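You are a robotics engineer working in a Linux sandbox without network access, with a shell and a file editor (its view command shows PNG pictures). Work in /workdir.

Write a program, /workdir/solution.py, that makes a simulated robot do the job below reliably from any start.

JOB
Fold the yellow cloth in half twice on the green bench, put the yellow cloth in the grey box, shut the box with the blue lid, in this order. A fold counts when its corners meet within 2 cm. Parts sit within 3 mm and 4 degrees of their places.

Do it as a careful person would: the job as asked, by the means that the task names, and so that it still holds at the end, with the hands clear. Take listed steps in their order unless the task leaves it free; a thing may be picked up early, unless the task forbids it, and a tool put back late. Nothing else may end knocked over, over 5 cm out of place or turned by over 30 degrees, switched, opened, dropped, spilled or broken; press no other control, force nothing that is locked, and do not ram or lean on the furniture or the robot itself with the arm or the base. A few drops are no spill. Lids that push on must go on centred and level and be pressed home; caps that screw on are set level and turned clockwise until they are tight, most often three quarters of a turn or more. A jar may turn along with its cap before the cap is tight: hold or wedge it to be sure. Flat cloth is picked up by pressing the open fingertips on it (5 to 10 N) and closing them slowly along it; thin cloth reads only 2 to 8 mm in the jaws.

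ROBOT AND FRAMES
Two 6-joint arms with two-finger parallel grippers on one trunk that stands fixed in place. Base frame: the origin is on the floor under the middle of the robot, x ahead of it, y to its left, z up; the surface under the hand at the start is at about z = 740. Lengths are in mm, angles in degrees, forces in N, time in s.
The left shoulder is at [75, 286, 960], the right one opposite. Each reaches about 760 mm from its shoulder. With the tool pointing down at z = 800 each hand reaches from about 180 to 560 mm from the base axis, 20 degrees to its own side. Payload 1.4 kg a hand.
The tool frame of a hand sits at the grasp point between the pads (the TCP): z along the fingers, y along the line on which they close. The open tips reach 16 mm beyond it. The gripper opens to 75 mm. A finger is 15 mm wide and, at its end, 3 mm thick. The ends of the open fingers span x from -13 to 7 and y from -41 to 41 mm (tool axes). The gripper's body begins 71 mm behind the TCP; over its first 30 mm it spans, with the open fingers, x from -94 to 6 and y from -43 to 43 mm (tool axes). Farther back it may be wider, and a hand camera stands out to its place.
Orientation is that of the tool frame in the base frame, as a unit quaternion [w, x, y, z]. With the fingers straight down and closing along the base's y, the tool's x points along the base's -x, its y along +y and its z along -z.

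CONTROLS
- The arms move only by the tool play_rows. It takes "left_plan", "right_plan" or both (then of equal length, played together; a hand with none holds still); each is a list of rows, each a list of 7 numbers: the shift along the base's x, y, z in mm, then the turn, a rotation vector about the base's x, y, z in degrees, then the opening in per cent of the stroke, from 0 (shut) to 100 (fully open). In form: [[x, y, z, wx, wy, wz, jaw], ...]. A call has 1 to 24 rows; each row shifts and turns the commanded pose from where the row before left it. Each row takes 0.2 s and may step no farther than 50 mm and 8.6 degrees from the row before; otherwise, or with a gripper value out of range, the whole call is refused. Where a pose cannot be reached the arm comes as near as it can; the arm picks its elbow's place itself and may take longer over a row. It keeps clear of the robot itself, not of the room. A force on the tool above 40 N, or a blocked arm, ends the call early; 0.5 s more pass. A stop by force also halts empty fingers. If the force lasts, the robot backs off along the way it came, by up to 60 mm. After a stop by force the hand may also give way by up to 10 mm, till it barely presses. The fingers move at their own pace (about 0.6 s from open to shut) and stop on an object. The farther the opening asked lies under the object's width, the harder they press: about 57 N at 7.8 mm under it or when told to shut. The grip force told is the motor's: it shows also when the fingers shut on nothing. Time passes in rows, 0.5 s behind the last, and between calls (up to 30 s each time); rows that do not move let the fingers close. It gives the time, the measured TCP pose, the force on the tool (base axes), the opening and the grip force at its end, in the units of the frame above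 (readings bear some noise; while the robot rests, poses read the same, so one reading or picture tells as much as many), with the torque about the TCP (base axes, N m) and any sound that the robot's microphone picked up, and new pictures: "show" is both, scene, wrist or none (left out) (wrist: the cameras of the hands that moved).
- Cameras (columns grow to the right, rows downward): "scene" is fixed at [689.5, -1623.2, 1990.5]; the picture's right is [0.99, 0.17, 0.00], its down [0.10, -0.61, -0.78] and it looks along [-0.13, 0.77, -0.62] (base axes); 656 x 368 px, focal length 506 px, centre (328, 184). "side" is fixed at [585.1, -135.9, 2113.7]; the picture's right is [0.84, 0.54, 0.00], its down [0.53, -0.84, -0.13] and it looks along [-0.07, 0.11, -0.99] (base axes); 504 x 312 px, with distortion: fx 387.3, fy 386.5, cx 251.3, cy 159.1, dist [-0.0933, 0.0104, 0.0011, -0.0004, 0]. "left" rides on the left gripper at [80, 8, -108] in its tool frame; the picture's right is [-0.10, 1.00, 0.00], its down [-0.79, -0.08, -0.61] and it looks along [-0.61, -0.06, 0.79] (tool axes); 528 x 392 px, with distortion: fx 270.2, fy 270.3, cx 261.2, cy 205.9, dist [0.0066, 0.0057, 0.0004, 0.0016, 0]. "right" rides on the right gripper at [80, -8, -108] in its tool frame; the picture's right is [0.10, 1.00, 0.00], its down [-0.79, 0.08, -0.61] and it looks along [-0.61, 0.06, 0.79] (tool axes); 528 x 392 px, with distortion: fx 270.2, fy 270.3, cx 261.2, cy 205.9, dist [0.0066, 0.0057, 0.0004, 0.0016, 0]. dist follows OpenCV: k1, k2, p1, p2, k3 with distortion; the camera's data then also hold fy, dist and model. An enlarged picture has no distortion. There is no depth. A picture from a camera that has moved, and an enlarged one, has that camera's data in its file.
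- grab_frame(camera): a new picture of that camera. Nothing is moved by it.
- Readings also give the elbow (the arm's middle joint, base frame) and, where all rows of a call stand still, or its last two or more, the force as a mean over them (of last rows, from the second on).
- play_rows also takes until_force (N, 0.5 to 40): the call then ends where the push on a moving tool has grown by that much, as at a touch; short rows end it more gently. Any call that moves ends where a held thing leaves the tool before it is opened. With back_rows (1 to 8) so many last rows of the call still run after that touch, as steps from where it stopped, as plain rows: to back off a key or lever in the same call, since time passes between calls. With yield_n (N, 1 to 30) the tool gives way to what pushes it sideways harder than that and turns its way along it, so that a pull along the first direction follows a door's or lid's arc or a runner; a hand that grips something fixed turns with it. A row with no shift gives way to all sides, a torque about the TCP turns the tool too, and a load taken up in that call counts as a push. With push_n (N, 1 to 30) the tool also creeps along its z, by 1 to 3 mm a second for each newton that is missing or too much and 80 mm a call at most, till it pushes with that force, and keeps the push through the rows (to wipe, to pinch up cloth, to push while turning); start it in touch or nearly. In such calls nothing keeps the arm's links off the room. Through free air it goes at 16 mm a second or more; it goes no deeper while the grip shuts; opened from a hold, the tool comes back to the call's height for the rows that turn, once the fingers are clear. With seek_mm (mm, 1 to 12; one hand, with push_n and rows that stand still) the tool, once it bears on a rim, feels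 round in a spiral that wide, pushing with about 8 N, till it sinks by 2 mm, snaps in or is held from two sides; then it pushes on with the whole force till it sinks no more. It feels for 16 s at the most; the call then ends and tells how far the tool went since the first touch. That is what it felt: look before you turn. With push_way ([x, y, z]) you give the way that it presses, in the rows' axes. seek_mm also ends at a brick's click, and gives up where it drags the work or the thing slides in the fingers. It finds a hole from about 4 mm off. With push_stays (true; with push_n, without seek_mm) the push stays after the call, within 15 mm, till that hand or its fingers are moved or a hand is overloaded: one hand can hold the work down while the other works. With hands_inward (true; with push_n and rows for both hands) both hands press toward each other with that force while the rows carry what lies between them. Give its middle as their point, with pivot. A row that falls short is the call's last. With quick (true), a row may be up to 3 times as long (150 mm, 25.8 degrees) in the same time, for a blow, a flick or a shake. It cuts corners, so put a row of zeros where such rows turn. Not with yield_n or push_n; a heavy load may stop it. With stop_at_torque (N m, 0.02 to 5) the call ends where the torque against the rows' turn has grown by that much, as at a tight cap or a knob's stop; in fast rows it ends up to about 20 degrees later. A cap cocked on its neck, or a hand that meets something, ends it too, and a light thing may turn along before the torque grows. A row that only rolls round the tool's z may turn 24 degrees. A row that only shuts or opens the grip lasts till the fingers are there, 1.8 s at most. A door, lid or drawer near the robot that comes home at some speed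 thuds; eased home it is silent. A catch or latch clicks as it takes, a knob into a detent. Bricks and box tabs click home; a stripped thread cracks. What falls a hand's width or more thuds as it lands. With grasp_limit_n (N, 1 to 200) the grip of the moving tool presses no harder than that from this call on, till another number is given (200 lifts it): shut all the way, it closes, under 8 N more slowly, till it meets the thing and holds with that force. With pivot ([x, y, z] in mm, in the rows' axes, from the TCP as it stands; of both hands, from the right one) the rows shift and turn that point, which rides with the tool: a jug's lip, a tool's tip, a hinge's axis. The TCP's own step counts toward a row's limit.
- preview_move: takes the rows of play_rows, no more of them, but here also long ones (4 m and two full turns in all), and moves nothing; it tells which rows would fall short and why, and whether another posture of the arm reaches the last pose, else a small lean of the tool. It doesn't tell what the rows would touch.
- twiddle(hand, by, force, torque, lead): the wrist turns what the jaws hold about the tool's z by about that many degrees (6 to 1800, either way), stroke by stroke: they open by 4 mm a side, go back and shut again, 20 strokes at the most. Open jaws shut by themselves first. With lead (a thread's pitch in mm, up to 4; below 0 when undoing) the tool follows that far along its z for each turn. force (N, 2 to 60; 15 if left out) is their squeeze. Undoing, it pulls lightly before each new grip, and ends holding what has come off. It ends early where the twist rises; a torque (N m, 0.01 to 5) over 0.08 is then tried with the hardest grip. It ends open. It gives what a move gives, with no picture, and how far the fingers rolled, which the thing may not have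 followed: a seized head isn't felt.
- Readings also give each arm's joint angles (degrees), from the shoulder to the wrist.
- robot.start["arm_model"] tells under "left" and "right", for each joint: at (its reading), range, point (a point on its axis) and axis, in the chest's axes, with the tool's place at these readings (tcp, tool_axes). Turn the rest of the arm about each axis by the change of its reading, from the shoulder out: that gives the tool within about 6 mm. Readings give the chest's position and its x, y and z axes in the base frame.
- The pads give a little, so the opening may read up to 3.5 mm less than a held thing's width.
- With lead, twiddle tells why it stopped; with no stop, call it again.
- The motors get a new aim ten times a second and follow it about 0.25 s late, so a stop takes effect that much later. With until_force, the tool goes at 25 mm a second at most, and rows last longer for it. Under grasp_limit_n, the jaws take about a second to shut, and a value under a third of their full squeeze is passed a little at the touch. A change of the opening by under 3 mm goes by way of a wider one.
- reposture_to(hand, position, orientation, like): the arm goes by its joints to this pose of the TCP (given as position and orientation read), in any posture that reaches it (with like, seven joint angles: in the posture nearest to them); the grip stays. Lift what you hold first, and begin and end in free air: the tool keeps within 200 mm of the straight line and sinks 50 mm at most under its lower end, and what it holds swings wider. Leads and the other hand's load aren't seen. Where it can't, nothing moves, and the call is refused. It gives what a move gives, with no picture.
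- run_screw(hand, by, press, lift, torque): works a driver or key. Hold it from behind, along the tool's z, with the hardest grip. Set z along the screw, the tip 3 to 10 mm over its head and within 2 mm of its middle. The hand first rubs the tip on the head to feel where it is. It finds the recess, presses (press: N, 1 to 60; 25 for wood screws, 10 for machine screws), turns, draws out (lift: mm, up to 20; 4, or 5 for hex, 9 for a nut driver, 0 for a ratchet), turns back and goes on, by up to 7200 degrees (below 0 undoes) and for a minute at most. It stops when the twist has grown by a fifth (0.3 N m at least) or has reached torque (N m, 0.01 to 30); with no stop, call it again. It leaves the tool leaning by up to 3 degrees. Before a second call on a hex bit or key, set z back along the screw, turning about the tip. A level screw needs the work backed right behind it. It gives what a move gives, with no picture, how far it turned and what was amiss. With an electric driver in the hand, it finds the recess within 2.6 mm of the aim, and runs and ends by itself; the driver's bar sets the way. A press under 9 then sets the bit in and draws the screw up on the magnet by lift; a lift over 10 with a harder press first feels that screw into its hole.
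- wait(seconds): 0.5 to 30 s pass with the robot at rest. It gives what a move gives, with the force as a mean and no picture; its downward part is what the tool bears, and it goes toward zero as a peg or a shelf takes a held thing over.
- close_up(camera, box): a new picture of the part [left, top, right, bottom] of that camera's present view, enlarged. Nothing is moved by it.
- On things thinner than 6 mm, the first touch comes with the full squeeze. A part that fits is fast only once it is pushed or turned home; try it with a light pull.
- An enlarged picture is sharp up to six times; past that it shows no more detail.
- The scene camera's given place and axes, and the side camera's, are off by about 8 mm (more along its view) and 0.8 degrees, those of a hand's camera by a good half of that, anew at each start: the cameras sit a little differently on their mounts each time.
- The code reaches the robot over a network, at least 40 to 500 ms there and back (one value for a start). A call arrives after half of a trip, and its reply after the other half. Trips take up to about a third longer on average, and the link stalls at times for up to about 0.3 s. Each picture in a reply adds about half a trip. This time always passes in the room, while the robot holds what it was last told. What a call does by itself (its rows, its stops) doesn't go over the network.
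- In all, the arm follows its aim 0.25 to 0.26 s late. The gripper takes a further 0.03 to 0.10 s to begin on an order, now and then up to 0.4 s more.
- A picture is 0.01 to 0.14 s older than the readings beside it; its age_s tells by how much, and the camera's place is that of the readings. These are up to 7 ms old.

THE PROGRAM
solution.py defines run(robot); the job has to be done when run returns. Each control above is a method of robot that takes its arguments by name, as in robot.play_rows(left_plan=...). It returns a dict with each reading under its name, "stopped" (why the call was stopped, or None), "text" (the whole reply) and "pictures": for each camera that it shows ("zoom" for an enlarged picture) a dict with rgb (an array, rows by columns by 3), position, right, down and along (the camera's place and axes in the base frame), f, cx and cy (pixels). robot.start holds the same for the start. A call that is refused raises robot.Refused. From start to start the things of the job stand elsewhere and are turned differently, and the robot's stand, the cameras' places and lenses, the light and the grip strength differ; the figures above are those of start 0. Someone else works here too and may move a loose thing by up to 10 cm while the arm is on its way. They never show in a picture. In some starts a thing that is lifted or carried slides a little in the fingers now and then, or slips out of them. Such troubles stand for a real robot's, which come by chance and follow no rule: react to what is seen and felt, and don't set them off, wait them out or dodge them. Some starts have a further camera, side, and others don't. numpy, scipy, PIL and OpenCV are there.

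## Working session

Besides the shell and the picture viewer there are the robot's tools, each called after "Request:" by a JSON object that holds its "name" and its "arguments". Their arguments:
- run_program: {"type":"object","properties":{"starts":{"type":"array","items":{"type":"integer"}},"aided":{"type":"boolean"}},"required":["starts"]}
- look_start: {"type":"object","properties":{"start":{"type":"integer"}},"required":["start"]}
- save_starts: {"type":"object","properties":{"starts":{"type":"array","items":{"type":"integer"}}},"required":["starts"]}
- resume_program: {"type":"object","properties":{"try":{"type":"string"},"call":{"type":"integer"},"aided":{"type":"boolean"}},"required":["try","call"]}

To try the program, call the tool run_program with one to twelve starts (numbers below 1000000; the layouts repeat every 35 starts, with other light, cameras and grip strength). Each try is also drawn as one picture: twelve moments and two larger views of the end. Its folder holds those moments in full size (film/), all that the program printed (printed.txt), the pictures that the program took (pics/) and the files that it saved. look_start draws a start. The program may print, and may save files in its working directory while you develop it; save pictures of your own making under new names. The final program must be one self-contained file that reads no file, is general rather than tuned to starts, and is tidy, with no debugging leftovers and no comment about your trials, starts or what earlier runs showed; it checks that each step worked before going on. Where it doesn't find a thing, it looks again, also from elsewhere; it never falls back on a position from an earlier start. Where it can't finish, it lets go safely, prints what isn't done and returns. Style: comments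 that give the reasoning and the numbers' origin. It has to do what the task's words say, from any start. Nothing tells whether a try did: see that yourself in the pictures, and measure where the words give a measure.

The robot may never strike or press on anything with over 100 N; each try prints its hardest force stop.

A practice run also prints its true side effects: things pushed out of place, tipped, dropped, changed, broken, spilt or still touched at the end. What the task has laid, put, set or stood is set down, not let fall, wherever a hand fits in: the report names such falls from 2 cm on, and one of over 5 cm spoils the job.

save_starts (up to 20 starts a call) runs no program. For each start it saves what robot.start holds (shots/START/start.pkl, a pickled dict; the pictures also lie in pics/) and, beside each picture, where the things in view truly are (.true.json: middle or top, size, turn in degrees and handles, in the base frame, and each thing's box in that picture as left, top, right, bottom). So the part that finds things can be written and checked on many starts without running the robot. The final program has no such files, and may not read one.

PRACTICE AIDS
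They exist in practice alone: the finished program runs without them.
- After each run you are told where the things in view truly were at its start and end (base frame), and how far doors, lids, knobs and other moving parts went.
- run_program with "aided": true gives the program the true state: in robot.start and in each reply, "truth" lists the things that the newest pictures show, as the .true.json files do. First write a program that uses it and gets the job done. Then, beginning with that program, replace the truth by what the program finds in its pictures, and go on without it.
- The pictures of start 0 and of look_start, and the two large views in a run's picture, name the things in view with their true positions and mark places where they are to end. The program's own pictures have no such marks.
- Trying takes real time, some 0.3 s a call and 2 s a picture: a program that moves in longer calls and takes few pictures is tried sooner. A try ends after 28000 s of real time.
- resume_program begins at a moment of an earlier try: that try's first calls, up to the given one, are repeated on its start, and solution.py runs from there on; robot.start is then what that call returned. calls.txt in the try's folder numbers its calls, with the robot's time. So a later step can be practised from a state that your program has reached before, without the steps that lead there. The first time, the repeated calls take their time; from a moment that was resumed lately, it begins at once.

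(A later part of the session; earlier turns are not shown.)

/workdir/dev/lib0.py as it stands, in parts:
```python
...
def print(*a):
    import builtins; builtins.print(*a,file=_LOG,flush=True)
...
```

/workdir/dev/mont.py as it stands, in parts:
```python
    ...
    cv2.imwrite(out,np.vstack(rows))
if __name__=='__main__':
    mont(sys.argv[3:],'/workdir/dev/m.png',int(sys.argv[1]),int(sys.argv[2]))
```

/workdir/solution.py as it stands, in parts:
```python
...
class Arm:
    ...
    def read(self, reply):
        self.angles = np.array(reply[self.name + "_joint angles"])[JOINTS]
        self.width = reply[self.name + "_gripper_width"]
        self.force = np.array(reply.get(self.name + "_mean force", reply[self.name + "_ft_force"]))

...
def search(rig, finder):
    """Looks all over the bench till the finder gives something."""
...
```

```bash
cd /workdir; cat src/d_lid.py src/dbg.py dev/e.py dev/wrap.py dev/x.sh dev/l.sh
```

```text
def knob_grip(lid, yaw, tilt):
    rot = turn(np.degrees(np.cross(UP, lid[1][:, 2]))) @ hand_axes(yaw, tilt)
    return lid[0] + 14.5 * lid[1][:, 2] + rot @ (TIP - [-1, 0, 7]), rot


def carried(grip, lid, goal):
    """The hand pose that brings the lid, held with this grip, to the goal."""
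    change = goal[1] @ lid[1].T
    return goal[0] + change @ (grip[0] - lid[0]), change @ grip[1]


def plan_lid(arm, lid, goal, aligned):
    best = np.inf, None, None
    own = wrap(bearing(lid[1][:, 0]), 90)
    for yaw in (own + np.arange(-90, 91, 90) if aligned else np.arange(-90, 91, 15)):
        for tilt in range(5, 30 if aligned else 55, 5):
            grip = knob_grip(lid, yaw, tilt)
            for quarter in range(4):
                end = goal[0], turn(UP * 90 * quarter) @ goal[1]
                twist = abs(wrap(bearing(end[1][:, 0]) - bearing(lid[1][:, 0])))
                cost = tilt + 0.1 * twist + 0.1 * abs(yaw)
                poses = grip, carried(grip, lid, end)
                if cost < best[0] and all(arm.reaches(tip + UP * high, rot, 8.0 if tilt < 35 else 4.0)
                                          for tip, rot in poses for high in (0, 65 if aligned else 35)):
                    best = cost, (yaw, tilt), end
    return best[1:]


def take_lid(rig, arm, lid, yaw, tilt):
    grip = {arm: knob_grip(lid, yaw, tilt)}
    rig.travel(raised(grip, 90), 55)
    rig.move([shifted(grip, 35 * UP)], 70)
    lid, sides = trace_slab([rig.look(arm)], LID, lid, [5, 5, 1, 0.3, 0.3, 3])
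    if sides < 2:
        raise Trouble("the lid has been moved")
    grip = {arm: knob_grip(lid, yaw, tilt)}
    rig.move([shifted(grip, 3 * UP)], 50)
    rig.settle(grip, 1.5)
    rig.hold([arm], [40, 30, 20, 10, 10])
    show(rig, "knob", [arm], grip)  #D
    if not 15 < arm.width < 35:
        raise Trouble("the fingers missed the knob")
    in_hand = (arm.tip(), arm.pose()[1]), lid
    arm.trim = np.zeros(6)
    rig.move([shifted(grip, 20 * UP)], 40)
    return lid_in_hand(rig, arm, in_hand)


def lid_in_hand(rig, arm, in_hand):
    """Where the held lid is now; gives the hand's pose and the lid's."""
    if not 15 < arm.width < 35:
        raise Trouble("the lid slipped out of the fingers")
    hand = arm.tip(), arm.pose()[1]
    view = rig.look(arm)
    keep(view.rgb, "held"); note("expect", carried(in_hand[1], in_hand[0], hand)[0], arm.width)  #D
    lid, sides = trace_slab([view], LID, carried(in_hand[1], in_hand[0], hand), [3, 3, 1.5, 1, 1, 3])
    return hand, lid


def release_lid(rig, arm):
    rig.hold([arm], [28, 34, 42, 50, 50])
    arm.trim = np.zeros(6)
    hand = {arm: (arm.tip(), arm.pose()[1])}
    rig.move([raised(hand, 40), raised(hand, 90)], 70)


def relay(rig, arm, lid):
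    room = rig.room()
    rim = np.array([[a, b, 0] for a in (-1, 0, 1) for b in (-1, 0, 1)]) * LID.half
    sites = [np.array([x, y, rig.bench + LID.top]) for x in range(340, 500, 10) for y in range(-80, 90, 10)]
    site = min(sites, key=lambda site: 3 * max(0, 25 - room(site + rim).min()) + math.hypot(site[0] - 400, site[1]))
    grip, goal = plan_lid(arm, lid, (site, np.eye(3)), False)
    note("relay", site, grip)  #D
    if grip is None:
        raise Trouble("the lid is out of reach")
    hand, lid = take_lid(rig, arm, lid, *grip)
    over = np.r_[goal[0][:2], max(lid[0][2], goal[0][2] + 14)], goal[1]
    rig.places["lid"] = goal
    rig.move([{arm: carried(hand, lid, between(lid, over, t))} for t in (0.25, 0.5, 0.75, 1)], 100)
    hand, lid = lid_in_hand(rig, arm, (hand, lid))
    poses = {arm: carried(hand, lid, goal)}
    rig.move([shifted(poses, 3 * UP)], 40)
    rig.press(poses, 3)
    show(rig, "set", [arm], poses)  #D
    rig.move([poses], 40)
    release_lid(rig, arm)


def put_on(rig, lid, grip, goal):
    arm = rig.right
    hand, lid = take_lid(rig, arm, lid, *grip)
    over = goal[0] + 16 * UP, goal[1]
    high = np.r_[lid[0][:2], max(lid[0][2], over[0][2])], lid[1]
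    rig.move([{arm: carried(hand, lid, high)}], 60)
    rig.places["lid"] = goal
    rig.move([{arm: carried(hand, lid, between(high, over, t))} for t in (0.25, 0.5, 0.75, 1)], 100)
    hand, lid = lid_in_hand(rig, arm, (hand, lid))
    poses = {arm: carried(hand, lid, goal)}
    rig.move([shifted(poses, 10 * UP)], 30)
    rig.settle(shifted(poses, 10 * UP), 0.7)
    truth(rig, "above")  #D
    rig.press(poses, 5)
    show(rig, "seat", [arm], poses); truth(rig, "seat")  #D
    rig.press(poses, 12)
    show(rig, "home", [arm], poses); truth(rig, "home")  #D
    rig.move([poses], 40)
    release_lid(rig, arm)


def seat_miss(lid, box):
    """How far the lid is from its seat: sideways and in height (mm), turned and tipped (degrees)."""
    miss = lid[0] - box[0] - UP * LID.depth
    return (math.hypot(*miss[:2]), abs(miss[2]), abs(wrap(bearing(lid[1][:, 0]) - bearing(box[1][:, 0]), 90)),
            math.degrees(math.acos(min(1.0, lid[1][2, 2]))))


def shut(rig):
    guess, box = rig.places["lid"], rig.places["box"]
    arm = rig.left if guess is None or guess[0][1] > 110 else rig.right
    rig.travel({other: rig.home(other) for other in rig.arms if other is not arm})
    lid = locate(rig, LID, arm, None if guess is None else guess[0][2])[0]
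    note("seat miss", np.round(seat_miss(lid, box), 1))  #D
    if np.all(np.array(seat_miss(lid, box)) < [3, 3, 2, 1.5]):
        return True
    grip = None
    if arm is rig.right and lid[0][2] < rig.bench + LID.top + 5:
        box = locate(rig, BOX, arm)[0]
        grip, goal = plan_lid(arm, lid, (box[0] + UP * LID.depth, box[1]), True)
        note("put on", grip)  #D
    if grip is None:
        relay(rig, arm, lid)
    else:
        put_on(rig, lid, grip, goal)
    return False


def let_go(rig):
    """Sets down whatever the hands hold, opens them and takes them clear."""
    holding = [arm for arm in rig.arms if arm.width > max(EMPTY, arm.jaw + 1)]
    for arm in rig.arms:
        arm.trim = np.zeros(6)
    if holding:
        drop = max(0.0, min(arm.tip()[2] for arm in holding) - rig.bench - 12)
        rig.follow({arm: [(arm.command[0] - drop * UP, arm.command[1])] for arm in holding}, 40, until_force=15)
    for arm in rig.arms:
        rig.hold([arm], [max(arm.width, jaw) for jaw in (10, 20, 30, 40, 45, 45)])
    lift = {arm: max(0.0, rig.bench + 110 - arm.tip()[2]) * UP for arm in rig.arms}
    rig.follow({arm: [(arm.command[0] + lift[arm] + [0, aside * arm.side, 0], arm.command[1]) for aside in (0, 50)] for arm in rig.arms}, 70)


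def persist(rig, step, rounds):
    """Each round of a step looks first, and says so if it finds its work done; else it acts."""
    for _ in range(rounds):
        try:
            if step(rig):
                return True
        except (Trouble, rig.robot.Refused) as trouble:
            print(f"{step.__name__}: {trouble}")
            note("TROUBLE", step.__name__, trouble)  #D
            let_go(rig)
    return False


def run(robot):
    rig = Rig(robot)
    setup(rig)  #D
    steps = [(fold, 12, "fold the cloth in half twice"), (stow, 6, "put the cloth in the box"), (shut, 10, "shut the box")]
    while steps and persist(rig, *steps[0][:2]):
        steps.pop(0)
    rig.travel({arm: rig.home(arm) for arm in rig.arms})
    print("Not done: " + "; ".join(step[2] for step in steps) if steps else "Done.")
    note("END", len(steps))  #D


import pickle, builtins, time
np.set_printoptions(precision=1,suppress=True,linewidth=220,legacy='1.25')
_LOG=open('log.txt','w'); _N=[0]; _T={}
def note(*a): builtins.print(*[round(float(x),2) if isinstance(x,(float,np.floating)) else x for x in a],file=_LOG,flush=True)
def keep(rgb,tag):
    _N[0]+=1; cv2.imwrite(f'z{_N[0]:02d}_{tag}.png',rgb[...,::-1])
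def show(rig,tag,arms=None,goal=None):
    for a in arms or rig.arms:
        g=''
        if goal: G=goal[a]; g=('err',a.tip()-G[0],turn_vector(a.pose()[1]@G[1].T))
        note(tag,a.name[0],rig.reply['time_s'],a.tip(),*g,'F',a.force,'w',a.width)
def truth(rig,tag):
    r=rig.robot.grab_frame(camera='right')
    for t in r.get('truth',[]):
        if t['name'] in('blue lid','grey box'): note('  truth',tag,t['name'],t['centre'],t['yaw'],t['tilt'],t['foot_top_z'])
def draw(rig,views,sheet,tag,marks=(),size=220):
    c=sheet.middle; g=np.stack(np.meshgrid(np.arange(size,-size,-1.),np.arange(size,-size,-1.),2.0,indexing='ij'),-1)[:,:,0]+c
    for v in views:
        px=v.pixels(g).reshape(2*size,2*size,2).astype(np.float32)
        im=cv2.remap(v.rgb,px[...,0],px[...,1],cv2.INTER_CUBIC)
        P=lambda p:(int(size-(p[1]-c[1])),int(size-(p[0]-c[0])))
        for k in range(4):
            for t in np.linspace(0,1,21): cv2.circle(im,P(sheet.on_edge(k,t)),1,(255,0,0),-1)
        for m in marks: cv2.circle(im,P(m),3,(0,0,255),-1)
        keep(im,tag+'_'+(v.arm.name[0] if v.arm else 'f'))
class Counter:
    def __init__(s,robot): s._r=robot; s.n=0; s.t=0
    def __getattr__(s,k):
        v=getattr(s._r,k)
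        if callable(v) and k!='Refused':
            def f(**kw):
                s.n+=1; r=v(**kw); s.t=r.get('time_s',s.t)
                for t in r.get('truth',[]):
                    if 'centre' in t:
                        o=_T.get(t['name'])
                        if o is None or np.linalg.norm(np.array(o)-t['centre'])>(1.5 if t['name']=='grey box' else 8):
                            note('  [moved]',s.n,s.t,t['name'],t['centre'],t.get('yaw','')); _T[t['name']]=t['centre']
                snd=[l for l in r.get('text','').split('\n') if 'sound' in l or 'heard' in l]
                if snd: note('  [sound]',s.n,s.t,snd)
                return r
            return f
        return v
def begin(rig):
    rig.start0=rig.robot.start; rig.robot=Counter(rig.robot); note('cameras',rig.fixed)
LAYOUTS={0: [379.0, -26.0, 392.0, 344.0], 1: [479.0, -72.0, 436.0, 246.0], 2: [447.0, -26.0, 412.0, 326.0], 3: [392.0, 21.0, 432.0, 356.0], 4: [375.0, 2.0, 519.0, 420.0], 5: [485.0, -31.0, 489.0, 315.0], 6: [558.0, -131.0, 626.0, 242.0], 7: [515.0, -38.0, 479.0, 251.0], 8: [514.0, -42.0, 570.0, 317.0], 9: [396.0, -46.0, 459.0, 301.0], 10: [380.0, -56.0, 454.0, 301.0], 11: [448.0, -67.0, 377.0, 327.0], 12: [458.0, -19.0, 472.0, 371.0], 13: [426.0, -17.0, 504.0, 355.0], 14: [416.0, -40.0, 440.0, 389.0], 15: [434.0, -15.0, 448.0, 346.0], 16: [424.0, -136.0, 404.0, 256.0], 17: [499.0, -89.0, 532.0, 323.0], 18: [547.0, -85.0, 544.0, 221.0], 19: [464.0, -10.0, 498.0, 382.0], 20: [449.0, 33.0, 538.0, 372.0], 21: [493.0, -42.0, 443.0, 329.0], 22: [412.0, -37.0, 371.0, 266.0], 23: [369.0, -37.0, 507.0, 324.0], 24: [454.0, -19.0, 629.0, 313.0], 25: [417.0, -14.0, 407.0, 409.0], 26: [469.0, -140.0, 509.0, 220.0], 27: [583.0, 47.0, 559.0, 362.0], 28: [524.0, 39.0, 567.0, 370.0], 29: [447.0, -70.0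, 516.0, 322.0], 30: [489.0, -28.0, 411.0, 296.0], 31: [427.0, -10.0, 512.0, 299.0], 32: [478.0, -69.0, 513.0, 307.0], 33: [400.0, 29.0, 527.0, 418.0], 34: [455.0, -25.0, 583.0, 277.0]}
_E=[]
def which(robot):
    if 'truth' not in robot.start: return -1
    t={k['name']:k for k in robot.start['truth']}; c=[*t['yellow cloth']['centre'][:2],*t['blue lid']['centre'][:2]]
    return min(LAYOUTS,key=lambda n:np.abs(np.array(LAYOUTS[n])-c).sum())
def rect(rig,arm,C,u,w,half,step,z=3,sharp=True):
    """rectified close-up round C; picture up = u, picture left = w"""
    v=View(rig.start0['pictures'][arm.name],arm); px=v.pixels([C+a*half*u+b*half*w for a in(-1,1) for b in(-1,1)])
    box=np.r_[np.maximum(px.min(0)-2,0),np.minimum(px.max(0)+2,[528,392])].astype(int).tolist(); n=int(2*half/step)
    if box[2]-box[0]<12 or box[3]-box[1]<12: return np.zeros((n,n,3),np.uint8)
    z_=View(rig.robot.close_up(camera=arm.name,box=box)['pictures']['zoom'],arm)
    ax=half-step*np.arange(n); g=C+ax[:,None,None]*u+ax[None,:,None]*w+z*UP
    px=z_.pixels(g).reshape(n,n,2).astype(np.float32); im=cv2.remap(z_.rgb,px[...,0],px[...,1],cv2.INTER_CUBIC)
    im=np.clip(im.astype(np.float32)*2.4-1.4*cv2.GaussianBlur(im,(0,0),5),0,255).astype(np.uint8)
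    for a in np.arange(5,2*half,10):
        for b in np.arange(5,2*half,10): i,j=int(a/step),int(b/step); im[i:i+2,j:j+2]=(255,0,0)
    return im
def ev_add(im):
    _E.append(cv2.resize(im,(int(300*im.shape[1]/im.shape[0]),300),interpolation=cv2.INTER_AREA)); cv2.imwrite('ev.png',np.hstack(_E)[...,::-1])
def cz(rig,arm,C,mm):
    v=View(rig.start0['pictures'][arm.name],arm); c=v.pixels(C)[0]; r=mm*v.focal/np.linalg.norm(C-v.place)
    box=[int(max(0,c[0]-r)),int(max(0,c[1]-r)),int(min(528,c[0]+r)),int(min(392,c[1]+r))]
    if box[2]-box[0]<12 or box[3]-box[1]<12: return ev_add(np.zeros((300,300,3),np.uint8))
    pic=rig.robot.close_up(camera=arm.name,box=box)['pictures']['zoom']; im=pic['rgb']; w=View(pic,arm)
    im=np.clip(im.astype(np.float32)*2.4-1.4*cv2.GaussianBlur(im,(0,0),5),0,255).astype(np.uint8)
    L=int(20*w.focal/np.linalg.norm(C-w.place)); im[-14:-10,10:10+L]=(255,0,0); ev_add(im)
def overhead(rig,M,tag):
    p=rig.start0['pictures']['side']; c=View(p).pixels(M)[0]; r=135*p['f']/np.linalg.norm(M-p['position'])
    v=View(rig.robot.close_up(camera='side',box=[int(c[0]-r),int(c[1]-r),int(c[0]+r),int(c[1]+r)])['pictures']['zoom'])
    ax=110-.5*np.arange(440); g=M+ax[:,None,None]*AHEAD+ax[None,:,None]*heading(90)+8*UP
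    px=v.pixels(g).reshape(440,440,2).astype(np.float32); cv2.imwrite(f'o_{tag}.png',cv2.remap(v.rgb,px[...,0],px[...,1],cv2.INTER_CUBIC)[...,::-1])
def low_view(rig,a,C,direction,dist=170,high=85,mm=42):
    best=None
    for dd in (0,8,16,24,32):
      d=direction+dd*(1 if direction<-90 else 0)*a.side
      for yaw in d+np.array([0,15,-15,25,-25,32,-32]):
        for tilt in (30,20,38,10,0):
            rot=hand_axes(yaw,tilt); cam=C*[1,1,0]+UP*(rig.bench+high)-dist*heading(d); tip=cam+rot@(TIP-a.mount[0])
            if tip[2]<rig.bench+32: cam=cam+UP*(rig.bench+32-tip[2]); tip=cam+rot@(TIP-a.mount[0])
            l=(C-cam)@(rot@a.mount[1]); u,v=l[:2]/l[2]
            if l[2]>0 and abs(u)<.72 and -.55<v<.1 and a.reaches(tip,rot,4):
                c=dd*2+cam[2]-rig.bench-high
                if best is None or c<best[0]: best=c,tip,rot
    if best is None: return ev_add(np.zeros((300,450,3),np.uint8))
    g={a:best[1:]}; rig.travel(raised(g,50),75); rig.move([g],90)
    v=View(rig.start0['pictures'][a.name],a); c=v.pixels(C+10*UP)[0]; r=mm*v.focal/((C-v.place)@v.axes[:,2])*1.2
    box=[int(max(0,c[0]-r)),int(max(0,c[1]-r)),int(min(528,c[0]+r)),int(min(392,c[1]+r))]
    w=View(rig.robot.close_up(camera=a.name,box=box)['pictures']['zoom'],a)
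    s=unit(C+10*UP-w.place); R=unit(np.cross(s,UP)); U=np.cross(R,s); st=.18
    g_=C+10*UP+(mm-st*np.arange(int(2*mm/st)))[None,:,None]*-R+(27-st*np.arange(300))[:,None,None]*U
    px=w.pixels(g_).reshape(*g_.shape[:2],2).astype(np.float32); im=cv2.remap(w.rgb,px[...,0],px[...,1],cv2.INTER_CUBIC)
    im=np.clip(im.astype(np.float32)*2.6-1.6*cv2.GaussianBlur(im,(0,0),6),0,255).astype(np.uint8)
    for k in range(0,im.shape[1]-2,1):
        if int(k*st/10)!=int((k+1)*st/10): im[-12:,k:k+2]=(255,0,0); im[:6,k:k+2]=(255,0,0)
    cv2.putText(im,f'{bearing(s):.0f} {np.degrees(np.arcsin(-s[2])):.0f}',(im.shape[1]-90,24),0,.6,(255,255,255),1)
    ev_add(im); rig.move([raised(g,60)],90)
def over_tile(rig,M,u,w,half=32,step=.4):
    p=rig.start0['pictures']['side']; c=View(p).pixels(M)[0]; r=80*p['f']/np.linalg.norm(M-p['position'])
    v=View(rig.robot.close_up(camera='side',box=[int(c[0]-r),int(c[1]-r),int(c[0]+r),int(c[1]+r)])['pictures']['zoom'])
    G=lambda M,h,st:(M+(h-st*np.arange(int(2*h/st)))[:,None,None]*u+(h-st*np.arange(int(2*h/st)))[None,:,None]*w+3*UP)
    g=G(M,55,1.); y=v.at(v.yellow,v.pixels(g)).reshape(g.shape[:2]); pts=g[y]
    if len(pts): M=M+(np.percentile((pts-M)@u,99)-14)*u+(np.percentile((pts-M)@w,99)-14)*w
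    g=G(M,half,step); px=v.pixels(g).reshape(*g.shape[:2],2).astype(np.float32); im=cv2.remap(v.rgb,px[...,0],px[...,1],cv2.INTER_CUBIC)
    return np.clip(im*3.5-2.5*cv2.GaussianBlur(im,(0,0),4),0,255).astype(np.uint8)
def tz(rig, arm, C=None, mm=42):
    C = arm.tip() * [1, 1, 0] + (rig.bench + 8) * UP if C is None else C
    v=View(rig.start0['pictures'][arm.name],arm); c=v.pixels(C)[0]; r=mm*v.focal/((C-v.place)@v.axes[:,2])
    pic=rig.robot.close_up(camera=arm.name,box=[int(max(0,c[0]-r)),int(max(0,c[1]-r*.75)),int(min(528,c[0]+r)),int(min(392,c[1]+r*.75))])['pictures']['zoom']; im=pic['rgb']
    im=np.clip(im.astype(np.float32)*2.6-1.6*cv2.GaussianBlur(im,(0,0),5),0,255).astype(np.uint8); ev_add(im[::-1,::-1])
def ez(rig,arm,w=95):
    v=View(rig.start0['pictures'][arm.name],arm); c=v.pixels(arm.tip())[0]
    pic=rig.robot.close_up(camera=arm.name,box=[int(c[0]-w),int(max(0,c[1]-w*1.3)),int(c[0]+w),int(min(392,c[1]+w*0.7))])['pictures']['zoom']
    ev_add(pic['rgb'])
def setup(rig):
    global P
    robot=rig.robot; begin(rig); V=VAR.get(which(robot),{}); R=np.random.default_rng(int(abs(robot.start['pictures']['scene']['position'][0])*1000)); V={**{k:v[R.integers(len(v))] for k,v in VAR.get('rand',{}).items()},**V}; P={**D,**VAR.get('all',{}),**V}; note('VAR',V)
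class Done(BaseException): pass
def stage(rig,n,x): pass
def sharp(im,s=3): return np.clip(im*3.-2.*cv2.GaussianBlur(im,(0,0),s),0,255).astype(np.uint8)
def dotted(im,n=50):
    for k in range(n//2,im.shape[0],n):
        for j in range(n//2,im.shape[1],n): im[k:k+3,j:j+3]=(255,0,0)
    return im
def whole(rig,M):
    overhead(rig,M,'e'); ev_add(sharp(cv2.imread('o_e.png')[...,::-1]))
def homes(rig): rig.swing({b:rig.home(b) for b in rig.arms})
def top_view(rig,C,yaw=30):
    a=rig.right
    rig.travel({a:viewpoint(a,C,220,yaw,-18,18)},75); rig.hold([a],[75])
    ev_add(rect(rig,a,C,AHEAD,heading(90),37.5,.25,5))
D=dict(drag1=30,push=15,down=6,toes=(32,-16),toes2=(0,0),sa=20,sb=10,slope1=-15,open1=36,offs=(0.5,-1),near=30,far=12,open2=75,drag=70,diag=0,slope=0,twist=0,slack=0,
       along=0,i=13,si=7,f=4,force=6,h=25,depth=32,steps=(0,8,7,6),all4=5.1,cross=62,end=78)
D.update(pt=(30,12),ct=24,pw=60,pw2=50,rdrag=50,top=168)
D.update(al=(0,0))
_tz=tz
def tz(*a,**k): pass
def tips_picture(flat,tips):
    im=sharp(flat).copy()
    for k in range(0,400,40):
        for j in range(0,400,40): im[k:k+2,j:j+2]=(255,0,0)
    for t in tips: cv2.circle(im,(int((t[0]+50)*4),int((t[1]+50)*4)),9,(255,255,255),1)
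    im=np.ascontiguousarray(im.transpose(1,0,2)[::-1,::-1]); cv2.putText(im,f'{corner_miss(tips):.0f}',(320,385),0,.9,(0,0,0),2); ev_add(im)
def box_tips(rig):
    a=rig.right; box,view=locate(rig,BOX,a); B=box[0]-41*UP; R=turn(UP*wrap(bearing(box[1][:,0]),90))
    rows,columns=np.nonzero(ndimage.binary_opening(view.yellow,iterations=1))
    seen=(view.on_level(np.c_[columns,rows],B[2]+4)-B)@R
    reach=seen@heading(45); top=seen[reach>np.percentile(reach,99.9)].mean(0); C=B+R@(top*[1,1,0]-[9,9,-3])
    whole_=rect(rig,a,B,R[:,0],R[:,1],105,.5)
    tips=outline_tips(rig,view_from(rig,{a:viewpoint(a,C,200,15,-14,16)})[0],C,R[:,0]); ev_add(whole_)
    note('tips box',corner_miss(tips),np.round(tips).tolist())
def strip_pic(rig,s):
    k=s.facing(heading(135)); w=s.normals[k]; al=np.cross(w,UP); homes(rig)
    p=rig.start0['pictures']['side']; M=s.middle; c=View(p).pixels(M)[0]; r=175*p['f']/np.linalg.norm(M-p['position'])
    v=View(rig.robot.close_up(camera='side',box=[int(c[0]-r),int(c[1]-r),int(c[0]+r),int(c[1]+r)])['pictures']['zoom'])
    g=M+(175-.5*np.arange(700))[:,None,None]*al+(100-.5*np.arange(400))[None,:,None]*w+3*UP
    px=v.pixels(g).reshape(700,400,2).astype(np.float32); im=sharp(cv2.remap(v.rgb,px[...,0],px[...,1],cv2.INTER_CUBIC),4); keep(im,'strip'); ev_add(im)
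D.update(spin=90,toes=(16,-32),sa=-20,sb=-10,slope1=15,offs=(0,0))
D.update(toes=(0,0),sa=0,sb=0,slope1=0,near=33,far=15,ct=26)
D.update(al=(-4,3),ol=75,drift=0,pre=0,reopen=None)
D.update(al=(-2,0),ol=56,i=7,yaws=(0,0))
D.update(al=(-2,0),ol=66,i=10,si=11,yaws=(6,10),to=30,ta=48,tb=30,tw=-10,tf=3,td=30)
def let_go(rig): raise Done
def tz(rig,arm,C,mm):
    if arm.width<30 and arm is rig.left: _tz(rig,arm,C,mm)
def stage(rig,n,s):
    if n==2:
        m=measure_corners(rig,s); draw_top(rig,s); s=inspect(rig); m=measure_corners(rig,s); homes(rig); whole(rig,s.middle)
        C=max(s.corners,key=lambda p:p@[1,1,0]); low_view(rig,rig.left,C,-110,150,75,32); raise Done
    if n==4: box_tips(rig); raise Done

_run=run
def run(robot):
    import traceback
    try: _run(robot)
    except Done: pass
    except BaseException as e: note('TROUBLE crash',repr(e),[f'{f.name}:{f.lineno}' for f in traceback.extract_tb(e.__traceback__)][1:])
# usage: x.sh exp.py 'VAR dict'
cd /workdir; echo "VAR=$2" > dev/_p.py; cat src/a_base.py src/b_job.py src/c_cloth.py src/d_lid.py src/dbg.py dev/_p.py $1 dev/wrap.py > solution.py; python3 -m py_compile solution.py; python3 -m pyflakes solution.py 2>/dev/null | grep -v "multiple\|unused\|redefinition"; date
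cd /workdir; date; n=$(ls runs | tail -1 | cut -c1-3)
for d in $(ls -dv runs/${n}_*); do echo "${d##*start}: $(grep -E "$1" $d/log.txt | grep -v 'moved. [123] ' | sed -E 's/\.0\b//g; s/array//g; s/stopped in row//; s/the commanded pose is now the measured one//' | cut -c1-${W:-150} | tr '\n' '|')"; done
```

```bash
cd /workdir; grep -h bulges runs/1{06,07,08,09,10,11}_*/log.txt | tr -d '[]' | awk '{printf "%s/%s ", $2,$3}'; echo; grep -h -B1 "crumpled" runs/1*/log.txt | grep inspect | sed 's/.*\]\] //' | uniq | head -40; echo; grep -h -A3 "^carry r" runs/108_*/log.txt | grep -E "^(spot|trace) box" | cut -c1-160; ls runs/111_start4/
```

```text
4.6/-3.2 4.7/-3.3 4.7/-3.3 4.8/-3.4 4.8/-3.3 4.6/-3.3 4.8/-3.2 4.7/-3.2 4.8/-3.2 4.8/-3.3 4.7/-3.4 4.7/-3.2 4.7/-3.2 4.7/-3.3 4.7/-3.3 4.7/-3.3 4.7/-3.2 4.7/-3.2 4.8/-3.3 4.6/-3.3 4.8/-3.2 4.8/-3.3 4.6/-3.2 4.7/-3.3 4.9/-3.4 4.7/-3.4 4.8/-3.2 4.8/-3.3 4.7/-3.2 4.7/-3.2 4.7/-3.2 4.7/-3.2 4.8/-3.3 4.7/-3.3 4.6/-3.2 4.7/-3.2 4.7/-3.3 4.7/-3.2 4.7/-3.2 4.7/-3.2 4.7/-3.2 4.7/-3.3 4.7/-3.3 4.8/-3.4 4.6/-3.3 4.7/-3.3 4.9/-3.3 4.8/-3.2 4.7/-3.3 4.6/-3.3 4.7/-3.3 4.8/-3.2 4.7/-3.2 4.8/-3.3 4.9/-3.4 4.7/-3.3 4.7/-3.3 4.7/-3.2 4.7/-3.3 4.7/-3.2 
[147.5 216.4 154.5 152.7]

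spot box 0.28 (array([ 504., -356.,  784.]), 12.0)
spot box 0.2 (array([ 256., -404.,  784.]), 0.0)
spot box 0.14 (array([ 452. , -368. ,  783.4]), 0.0)
trace box [ 451.8 -374.1  783.1] [-0.2  0.1 -0.5] [66 19  0  0] 99 0.25
spot box 0.52 (array([ 448., -372.,  784.]), 0.0)
trace box [ 451.  -373.3  783.7] [-0.2  0.1 -0. ] [42 59 13 57] 177 0.14
spot box 0.38 (array([ 696. , -312. ,  784.7]), 18.0)
spot box 0.38 (array([ 700. , -356. ,  784.7]), 18.0)
spot box 0.15 (array([ 404., -364.,  784.]), 0.0)
trace box [ 401.3 -374.2  783.9] [0.  0.2 0. ] [64 19  0  0] 112 0.3
spot box 0.41 (array([ 396. , -372. ,  784.7]), 0.0)
trace box [ 398.3 -372.7  784.6] [-0.2  0.1 -0.1] [43 60 33 57] 193 0.17
spot box 0.23 (array([ 452. , -316. ,  785.7]), 0.0)
spot box 0.25 (array([ 456. , -316. ,  785.7]), 0.0)
spot box 0.15 (array([ 492. , -220. ,  783.5]), 6.000000000000001)
trace box [ 451.2 -326.   783.6] [-0.1  0.2 -0.2] [63 13  0  0] 82 0.16
spot box 0.59 (array([ 444. , -320. ,  785.7]), 0.0)
trace box [ 449.6 -320.   783. ] [-0.1  0.3  0.3] [40 57 60 61] 221 0.24
spot box 0.43 (array([ 552. , -368. ,  785.2]), 0.0)
spot box 0.48 (array([ 552. , -372. ,  785.2]), 0.0)
spot box 0.13 (array([ 552. , -372. ,  784.4]), 0.0)
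trace box [ 552.1 -375.4  784.2] [0.  0.3 0.1] [68 15  0  0] 89 0.23
spot box 0.52 (array([ 548. , -372. ,  785.2]), 0.0)
trace box [ 551.4 -373.7  785.4] [-0.2  0.2  0.1] [41 56 13 58] 176 0.16
spot box 0.22 (array([ 528. , -312. ,  782.7]), 12.0)
spot box 0.22 (array([ 260. , -164. ,  782.7]), 0.0)
spot box 0.12 (array([ 552. , -276. ,  782.3]), 6.000000000000001)
trace box [ 502.4 -370.7  782.2] [-0.2  0.3 -0.2] [64 12  0  0] 81 0.16
spot box 0.49 (array([ 500. , -368. ,  782.7]), 0.0)
trace box [ 501.2 -369.3  782.7] [-0.1  0.1  0.3] [42 53  5 55] 162 0.14
spot box 0.16 (array([ 516. , -264. ,  783.7]), 12.0)
spot box 0.19 (array([ 256. , -396. ,  783.7]), 0.0)
spot box 0.15 (array([ 504. , -228. ,  783.1]), 6.000000000000001)
trace box [ 453.6 -332.4  783.1] [-0.2  0.2 -0.3] [61  3  0  0] 68 0.17
spot box 0.55 (array([ 448. , -320. ,  783.7]), 0.0)
trace box [ 452.9 -323.6  783.1] [-0.2  0.3  0.1] [43 58 34 60] 200 0.22
spot box 0.17 (array([ 256. , -284. ,  785.1]), 0.0)
spot box 0.17 (array([ 256. , -280. ,  785.1]), 0.0)
spot box 0.15 (array([ 448. , -224. ,  784.8]), 0.0)
trace box [ 393.  -325.6  784.7] [-0.1  0.2 -1.2] [63 15  0  0] 90 0.22
spot box 0.64 (array([ 392. , -320. ,  785.1]), 0.0)
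trace box [ 394.5 -320.2  784.5] [-0.2  0.2 -0.5] [41 59 45 61] 226 0.26
spot box 0.28 (array([ 536. , -296. ,  785.2]), 12.0)
spot box 0.28 (array([ 544. , -308. ,  785.2]), 12.0)
spot box 0.18 (array([ 508. , -316. ,  783.3]), 0.0)
trace box [ 505.5 -323.3  783.1] [0.  0.2 0.4] [66 14  0  0] 104 0.23
spot box 0.62 (array([ 496. , -320. ,  785.2]), 0.0)
trace box [ 501.6 -320.5  784.4] [-0.2  0.1  0.5] [40 56 43 60] 215 0.21
spot box 0.25 (array([ 716. , -264. ,  786.8]), 12.0)
spot box 0.28 (array([ 712. , -316. ,  786.8]), 12.0)
spot box 0.15 (array([ 540. , -336. ,  786.9]), 6.000000000000001)
trace box [ 498.4 -424.9  786.8] [-0.2  0.2 -0.3] [64  1  0  0] 74 0.14
spot box 0.59 (array([ 496. , -424. ,  786.8]), 0.0)
trace box [ 500.1 -423.9  787. ] [-0.2  0.1 -0. ] [41 48 68 59] 226 0.28
spot box 0.29 (array([ 508. , -376. ,  784.5]), 0.0)
spot box 0.27 (array([ 508. , -372. ,  784.5]), 0.0)
spot box 0.15 (array([ 548. , -280. ,  782.6]), 6.000000000000001)
trace box [ 503.6 -381.3  782.7] [-0.1  0.5 -0.2] [61  2  0  0] 86 0.22
spot box 0.5 (array([ 496. , -376. ,  784.5]), 0.0)
trace box [ 501.8 -375.1  783.3] [-0.3  0.3 -0. ] [42 49 36 58] 186 0.23
calls.txt
ev.png
film
film.png
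log.txt
o_e.png
pics
printed.txt
solution.py
z01_inspect_l.png
z02_inspect_r.png
z03_inspect_l.png
z04_inspect_r.png
z05_edge.png
z06_edge.png
z07_inspect_l.png
z08_inspect_r.png
z09_tips.png
z10_inspect_l.png
z11_inspect_r.png
z12_tips.png
```

```bash
cd /workdir; cat > dev/tp.py <<'E'
import cv2,glob,numpy as np,sys
n=sys.argv[1]; k=int(sys.argv[2]); T=[]
for d in sorted(glob.glob(f'runs/{n}_*'),key=lambda s:int(s.split('start')[1])):
    f=sorted(glob.glob(d+'/z*_tips.png'))
    if len(f)<=k: continue
    im=cv2.imread(f[k]).astype(np.float32); g=im[...,2]+im[...,1]
    m=(im[...,2]-im[...,0]>40).astype(np.float32); m=cv2.erode(m,np.ones((7,7)))
    a=cv2.GaussianBlur(g*m,(0,0),1.5)/(cv2.GaussianBlur(m,(0,0),1.5)+1e-6); b=cv2.GaussianBlur(g*m,(0,0),10)/(cv2.GaussianBlur(m,(0,0),10)+1e-6)
    r=np.clip(128+(a/(b+1e-6)-1)*2000,0,255)*m
    r=np.ascontiguousarray(r.T[::-1,::-1]).astype(np.uint8); cv2.putText(r,d.split('start')[1],(5,30),0,1,255,2); T.append(r)
while len(T)%4: T.append(T[0]*0)
cv2.imwrite('dev/m.png',np.vstack([np.hstack(T[i:i+4]) for i in range(0,len(T),4)]))
E
python3 dev/tp.py 111 0
```

```text
(no output)
```

View /workdir/dev/m.png

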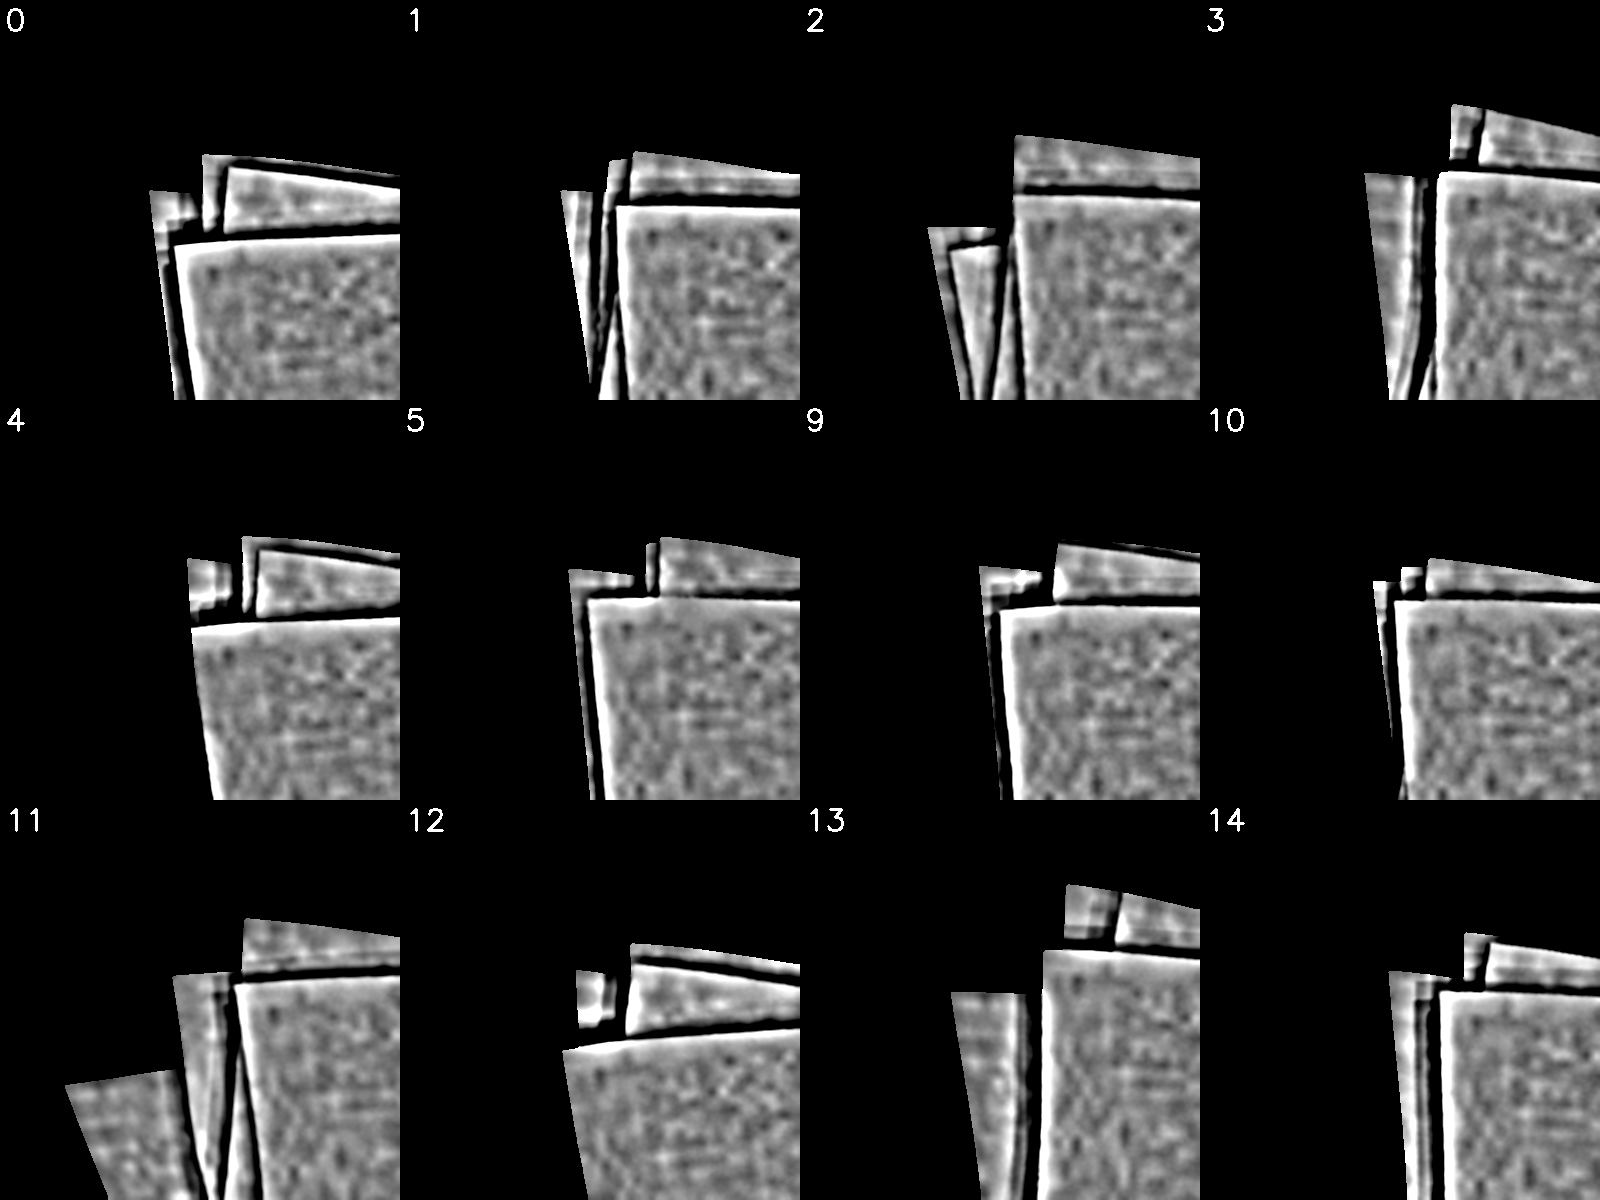

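```bash
cd /workdir; cat > dev/det.py <<'E'
import cv2,glob,numpy as np,sys,re
from scipy import ndimage
steps=np.arange(-50,50,0.25)
def bearing(v): return np.degrees(np.arctan2(v[1],v[0]))
def wrap(d,p=360.): return (d+p/2)%p-p/2
def pointed(mask,least,span=7):
    contour=max(cv2.findContours(mask.astype(np.uint8),cv2.RETR_EXTERNAL,cv2.CHAIN_APPROX_NONE)[0],key=len)
    outline=ndimage.gaussian_filter1d(steps[contour[::-1,0]],1.5,axis=0,mode="wrap")
    ways=bearing((outline-np.roll(outline,span,axis=0)).T)
    bend=wrap(np.roll(ways,-span)-ways)
    return outline[(bend>least)&(bend==ndimage.maximum_filter1d(bend,15,mode="wrap"))&(np.abs(outline).max(axis=1)<46)]
def corners(flat):
    red,green,blue=cv2.split(cv2.GaussianBlur(flat.astype(np.float32),(0,0),1.0))
    cloth=red-blue>max(15,0.3*np.percentile(red-blue,90))
    tips=list(pointed(cloth,28))
    light=cv2.GaussianBlur(red+green,(0,0),1.2)
    dark=1-light/cv2.morphologyEx(light,cv2.MORPH_CLOSE,np.ones((25,25)))
    noise=np.percentile(dark[:80,:80],90)
    faces,count=ndimage.label(ndimage.binary_opening(cloth&(dark<0.03+1.5*noise),np.ones((7,7))))
    reach=steps[:,None]+steps
    found=[]
    sizes=np.bincount(faces.ravel())
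    for face in 1+np.argsort(-sizes[1:]):
        own=faces==face
        row,column=np.unravel_index(np.argmax(np.where(own,reach,-np.inf)),own.shape)
        fill=own[max(0,row-16):row+1,max(0,column-16):column+1].mean()
        if not found or (fill>0.65 and min(row,column)>20): found.append(steps[[column,row]]+0.7)
    for t in tips:
        if min(np.linalg.norm(t-f) for f in found)>3.5: found.append(t)
    return np.array(found),dark,faces,noise
if __name__=='__main__':
  T=[]
  for n in sys.argv[1].split(','):
   for d in sorted(glob.glob(f'runs/{n}_*'),key=lambda s:int(s.split('start')[1])):
    log=open(d+'/log.txt').read(); V=re.search('VAR (.*)',log).group(1)
    for k in map(int,sys.argv[2].split(',')):
      f=sorted(glob.glob(d+'/z*_tips.png'))
      if len(f)<=k: continue
      flat=cv2.imread(f[k])[...,::-1]; c,dark,faces,noise=corners(flat)
      im=np.dstack([np.clip(200-dark*1500,0,255)]*3).astype(np.uint8); im[faces==0]//=2
      for i,t in enumerate(c): cv2.circle(im,(int((t[0]+50)*4),int((t[1]+50)*4)),7,(0,0,255) if i==0 else (0,255,0),2)
      im=np.ascontiguousarray(im.transpose(1,0,2)[::-1,::-1]); cv2.putText(im,n+'/'+d.split('start')[1]+f' {noise:.3f}',(5,30),0,1,(255,255,255),2); T.append(cv2.resize(im,(260,260),interpolation=cv2.INTER_AREA))
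      sp=lambda c:max([np.linalg.norm(a-b) for a in c for b in c],default=0)
      low=c[1:][np.argsort(-c[1:,1])]; ref=low[-1] if len(low) else c[0]
      print(n,d.split('start')[1],k,f'all {sp(c):.0f} low {sp(c[1:]):.0f}','T',np.round(c[0]-ref).astype(int).tolist(),np.round(low[:-1]-ref).astype(int).tolist(),V.replace("'","").replace(' ','')[:110],re.findall(r'^extents (\[.*\])',log,re.M))
  while len(T)%8: T.append(T[0]*0)
  cv2.imwrite('dev/m.png',np.vstack([np.hstack(T[i:i+8]) for i in range(0,len(T),8)]))
E
for n in 106 107 108 109 110 111; do echo $n $(grep -h '^VAR=' runs/${n}_*/solution.py | head -1 | grep -o "'all':dict([^}]*" | cut -c1-100) $(grep -h '^D.update' $(ls -d runs/${n}_* | head -1)/solution.py | tail -2); done; python3 dev/det.py 106,107,108,109,110,111 0
```

```text
106 D.update(al=(0,0)) D.update(spin=90,r=135)
107 D.update(al=(0,0)) D.update(spin=90,toes=(16,-32),sa=-20,sb=-10,slope1=15,offs=(0,0))
108 D.update(spin=90,toes=(16,-32),sa=-20,sb=-10,slope1=15,offs=(0,0)) D.update(toes=(0,0),sa=0,sb=0,slope1=0,near=33,far=15,ct=26)
109 D.update(toes=(0,0),sa=0,sb=0,slope1=0,near=33,far=15,ct=26) D.update(al=(-4,3),ol=75,drift=0,pre=0,reopen=None)
110 D.update(al=(-4,3),ol=75,drift=0,pre=0,reopen=None) D.update(al=(-2,0),ol=56,i=7,yaws=(0,0))
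111 D.update(al=(-2,0),ol=56,i=7,yaws=(0,0)) D.update(al=(-2,0),ol=66,i=10,si=11,yaws=(6,10),to=30,ta=48,tb=30,tw=-10,tf=3,td=30)
106 2 0 all 26 low 26 T [-18, 14] [[-6, 25], [-4, 15]] {spin:90,toes:(0,0),sa:0,sb:0,slope1:0,offs:(0,0)} ['[119.0, 112.0]']
106 3 0 all 65 low 65 T [-9, 59] [[-19, 62], [14, 41]] {spin:-90,probe:False,toes:(16,-32),sa:-20,sb:-10,slope1:15,offs:(0,0)} ['[131.0, 118.0]']
106 4 0 all 30 low 16 T [-26, 15] [[0, 16]] {spin:90,toes:(0,0),sa:0,sb:0,slope1:0,offs:(0,0)} ['[126.0, 112.0]']
106 10 0 all 39 low 39 T [-18, 15] [[-5, 38], [1, 22]] {spin:90,toes:(0,0),sa:0,sb:0,slope1:0,offs:(0,0)} ['[123.0, 116.0]']
106 12 0 all 44 low 44 T [-26, 20] [[-37, 24], [-10, 19]] {spin:90,toes:(16,-32),sa:-20,sb:-10,slope1:15,offs:(0,0)} ['[124.0, 105.0]']
106 19 0 all 46 low 14 T [36, -9] [[-5, 14]] {spin:-90,toes:(0,0),sa:0,sb:0,slope1:0,offs:(0,0)} ['[107.0, 126.0]']
106 20 0 all 15 low 0 T [-15, 1] [] {spin:-90,toes:(0,0),sa:0,sb:0,slope1:0,offs:(0,0)} ['[121.0, 123.0]']
106 33 0 all 49 low 0 T [47, -13] [] {spin:-90,probe:True,toes:(16,-32),sa:-20,sb:-10,slope1:15,offs:(0,0)} ['[103.0, 126.0]']
107 2 0 all 69 low 30 T [-63, 28] [[-23, 20]] {al:(-6,-1)} ['[115.0, 125.0]']
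107 4 0 all 39 low 39 T [-20, 17] [[-28, 26]] {al:(-6,-1)} ['[125.0, 124.0]']
107 10 0 all 8 low 0 T [-4, 7] [] {al:(-6,-13)} ['[115.0, 117.0]']
107 12 0 all 36 low 33 T [-9, 35] [[-1, 33]] {al:(-6,-13)} ['[122.0, 115.0]']
107 14 0 all 28 low 9 T [18, -6] [[-7, 5], [-3, 3]] {spin:-90,al:(6,7),i:20,si:2} ['[127.0, 115.0]']
108 1 0 all 27 low 0 T [-21, 16] [] {al:(-3,-13)} ['[125.0, 124.0]']
108 4 0 all 28 low 23 T [-24, 16] [[-22, 7]] {sa:-20,sb:-10,slope1:15,al:(-5,-8)} ['[125.0, 121.0]']
108 5 0 all 32 low 32 T [-21, 18] [[-26, 19]] {al:(-6,-13)} ['[119.0, 123.0]']
108 6 0 all 26 low 0 T [-21, 15] [] {al:(-5,-8)} ['[120.0, 122.0]']
108 7 0 all 30 low 30 T [-22, 14] [[-25, 16]] {sa:-20,sb:-10,slope1:15,al:(-3,-13)} ['[118.0, 125.0]']
108 10 0 all 45 low 35 T [-19, 41] [[-1, 35]] {sa:-20,sb:-10,slope1:15,al:(-3,-13)} ['[123.0, 116.0]']
108 12 0 all 27 low 0 T [22, -15] [] {sa:-20,sb:-10,slope1:15,al:(-6,-13)} ['[124.0, 122.0]']
108 17 0 all 22 low 0 T [-20, 10] [] {al:(-3,-13)} ['[117.0, 118.0]']
108 18 0 all 26 low 0 T [-18, 18] [] {al:(-6,-13)} ['[118.0, 122.0]']
108 31 0 all 30 low 24 T [-26, 16] [[-23, 6]] {sa:-20,sb:-10,slope1:15,al:(-5,-8)} ['[128.0, 125.0]']
109 0 0 all 33 low 33 T [-19, 8] [[-18, 28], [-9, 3]] {ol:45} ['[128.0, 126.0]']
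109 2 0 all 53 low 53 T [-13, 6] [[-37, 39], [-1, 4]] {ol:56} ['[125.0, 123.0]']
109 3 0 all 30 low 30 T [-17, 7] [[-14, 26]] {reopen:(34,8)} ['[133.0, 130.0]']
109 8 0 all 42 low 42 T [-15, 17] [[-15, 39], [-1, 18]] {reopen:(34,8)} ['[129.0, 130.0]']
109 9 0 all 41 low 41 T [-22, 16] [[-10, 40], [-8, 26]] {reopen:(46,10)} ['[120.0, 116.0]']
109 11 0 all 34 low 34 T [-16, 6] [[-20, 28], [-15, 17]] {drift:10} ['[119.0, 120.0]']
109 13 0 all 38 low 38 T [-12, 14] [[-12, 36], [-7, 19]] {i:8} ['[117.0, 116.0]']
109 16 0 all 20 low 18 T [4, -1] [[-4, 17]] {i:8,ol:56} ['[130.0, 129.0]']
109 19 0 all 49 low 49 T [-19, 16] [[-22, 44], [-2, 14]] {drift:10} ['[120.0, 116.0]']
109 28 0 all 33 low 33 T [-29, 12] [[-12, 31]] {reopen:(46,10)} ['[125.0, 121.0]']
110 21 0 all 22 low 0 T [-12, 18] [] {i:4} ['[134.0, 129.0]']
110 22 0 all 40 low 40 T [-3, 26] [[-10, 39]] {i:4} ['[132.0, 127.0]']
110 23 0 all 35 low 13 T [-33, 12] [[-6, 11]] {yaws:(0,10),si:11} ['[130.0, 121.0]']
110 24 0 all 18 low 0 T [-7, 16] [] {yaws:(0,10),si:11} ['[129.0, 109.0]']
110 25 0 all 7 low 0 T [-5, 5] [] {yaws:(6,10),si:11,i:8} ['[134.0, 119.0]']
110 27 0 all 42 low 22 T [-35, 23] [[-16, 15]] {} ['[133.0, 123.0]']
110 29 0 all 24 low 18 T [-22, 10] [[-7, 17], [-8, 1]] {yaws:(6,10),si:11,i:8} ['[131.0, 122.0]']
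110 32 0 all 37 low 16 T [-32, 18] [[-5, 15]] {yaws:(0,10),si:11,offs:(-2.5,-2.5)} ['[135.0, 122.0]']
110 33 0 all 10 low 0 T [9, -4] [] {al:(-3,-7)} ['[130.0, 120.0]']
110 34 0 all 34 low 0 T [30, -16] [] {al:(-3,-7)} ['[129.0, 124.0]']
111 0 0 all 25 low 16 T [-24, 6] [[-9, 14]] {} ['[130.0, 119.0]']
111 1 0 all 21 low 21 T [-14, 4] [[-10, 18], [-2, 6]] {to:38} ['[134.0, 118.0]']
111 2 0 all 32 low 32 T [-16, 1] [[-23, 22]] {ol:75} ['[119.0, 117.0]']
111 3 0 all 35 low 35 T [-16, 12] [[-16, 31], [1, 9]] {ol:75,to:38} ['[129.0, 121.0]']
111 4 0 all 27 low 15 T [-24, 13] [[-6, 14]] {ol:56,i:8} ['[130.0, 119.0]']
111 5 0 all 25 low 4 T [-7, 24] [[-2, 4]] {ol:56,i:8,to:24} ['[134.0, 113.0]']
111 9 0 all 23 low 21 T [-18, 14] [[-6, 20]] {yaws:(12,10),i:12} ['[131.0, 123.0]']
111 10 0 all 15 low 15 T [-12, 8] [[-5, 14], [-2, 7]] {yaws:(12,10),i:12,to:24} ['[133.0, 119.0]']
111 11 0 all 61 low 61 T [-17, 2] [[-42, 45], [-14, 18]] {yaws:(12,8),i:12,ol:75} ['[132.0, 127.0]']
111 12 0 all 31 low 15 T [-26, 17] [[-6, 14]] {yaws:(12,8),i:12,ol:56} ['[134.0, 115.0]']
111 13 0 all 50 low 50 T [-14, 20] [[-25, 44], [2, 14]] {al:(-5,0)} ['[129.0, 126.0]']
111 14 0 all 21 low 21 T [-15, 6] [[-10, 19]] {al:(-5,0),ol:56,i:9} ['[135.0, 124.0]']
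```

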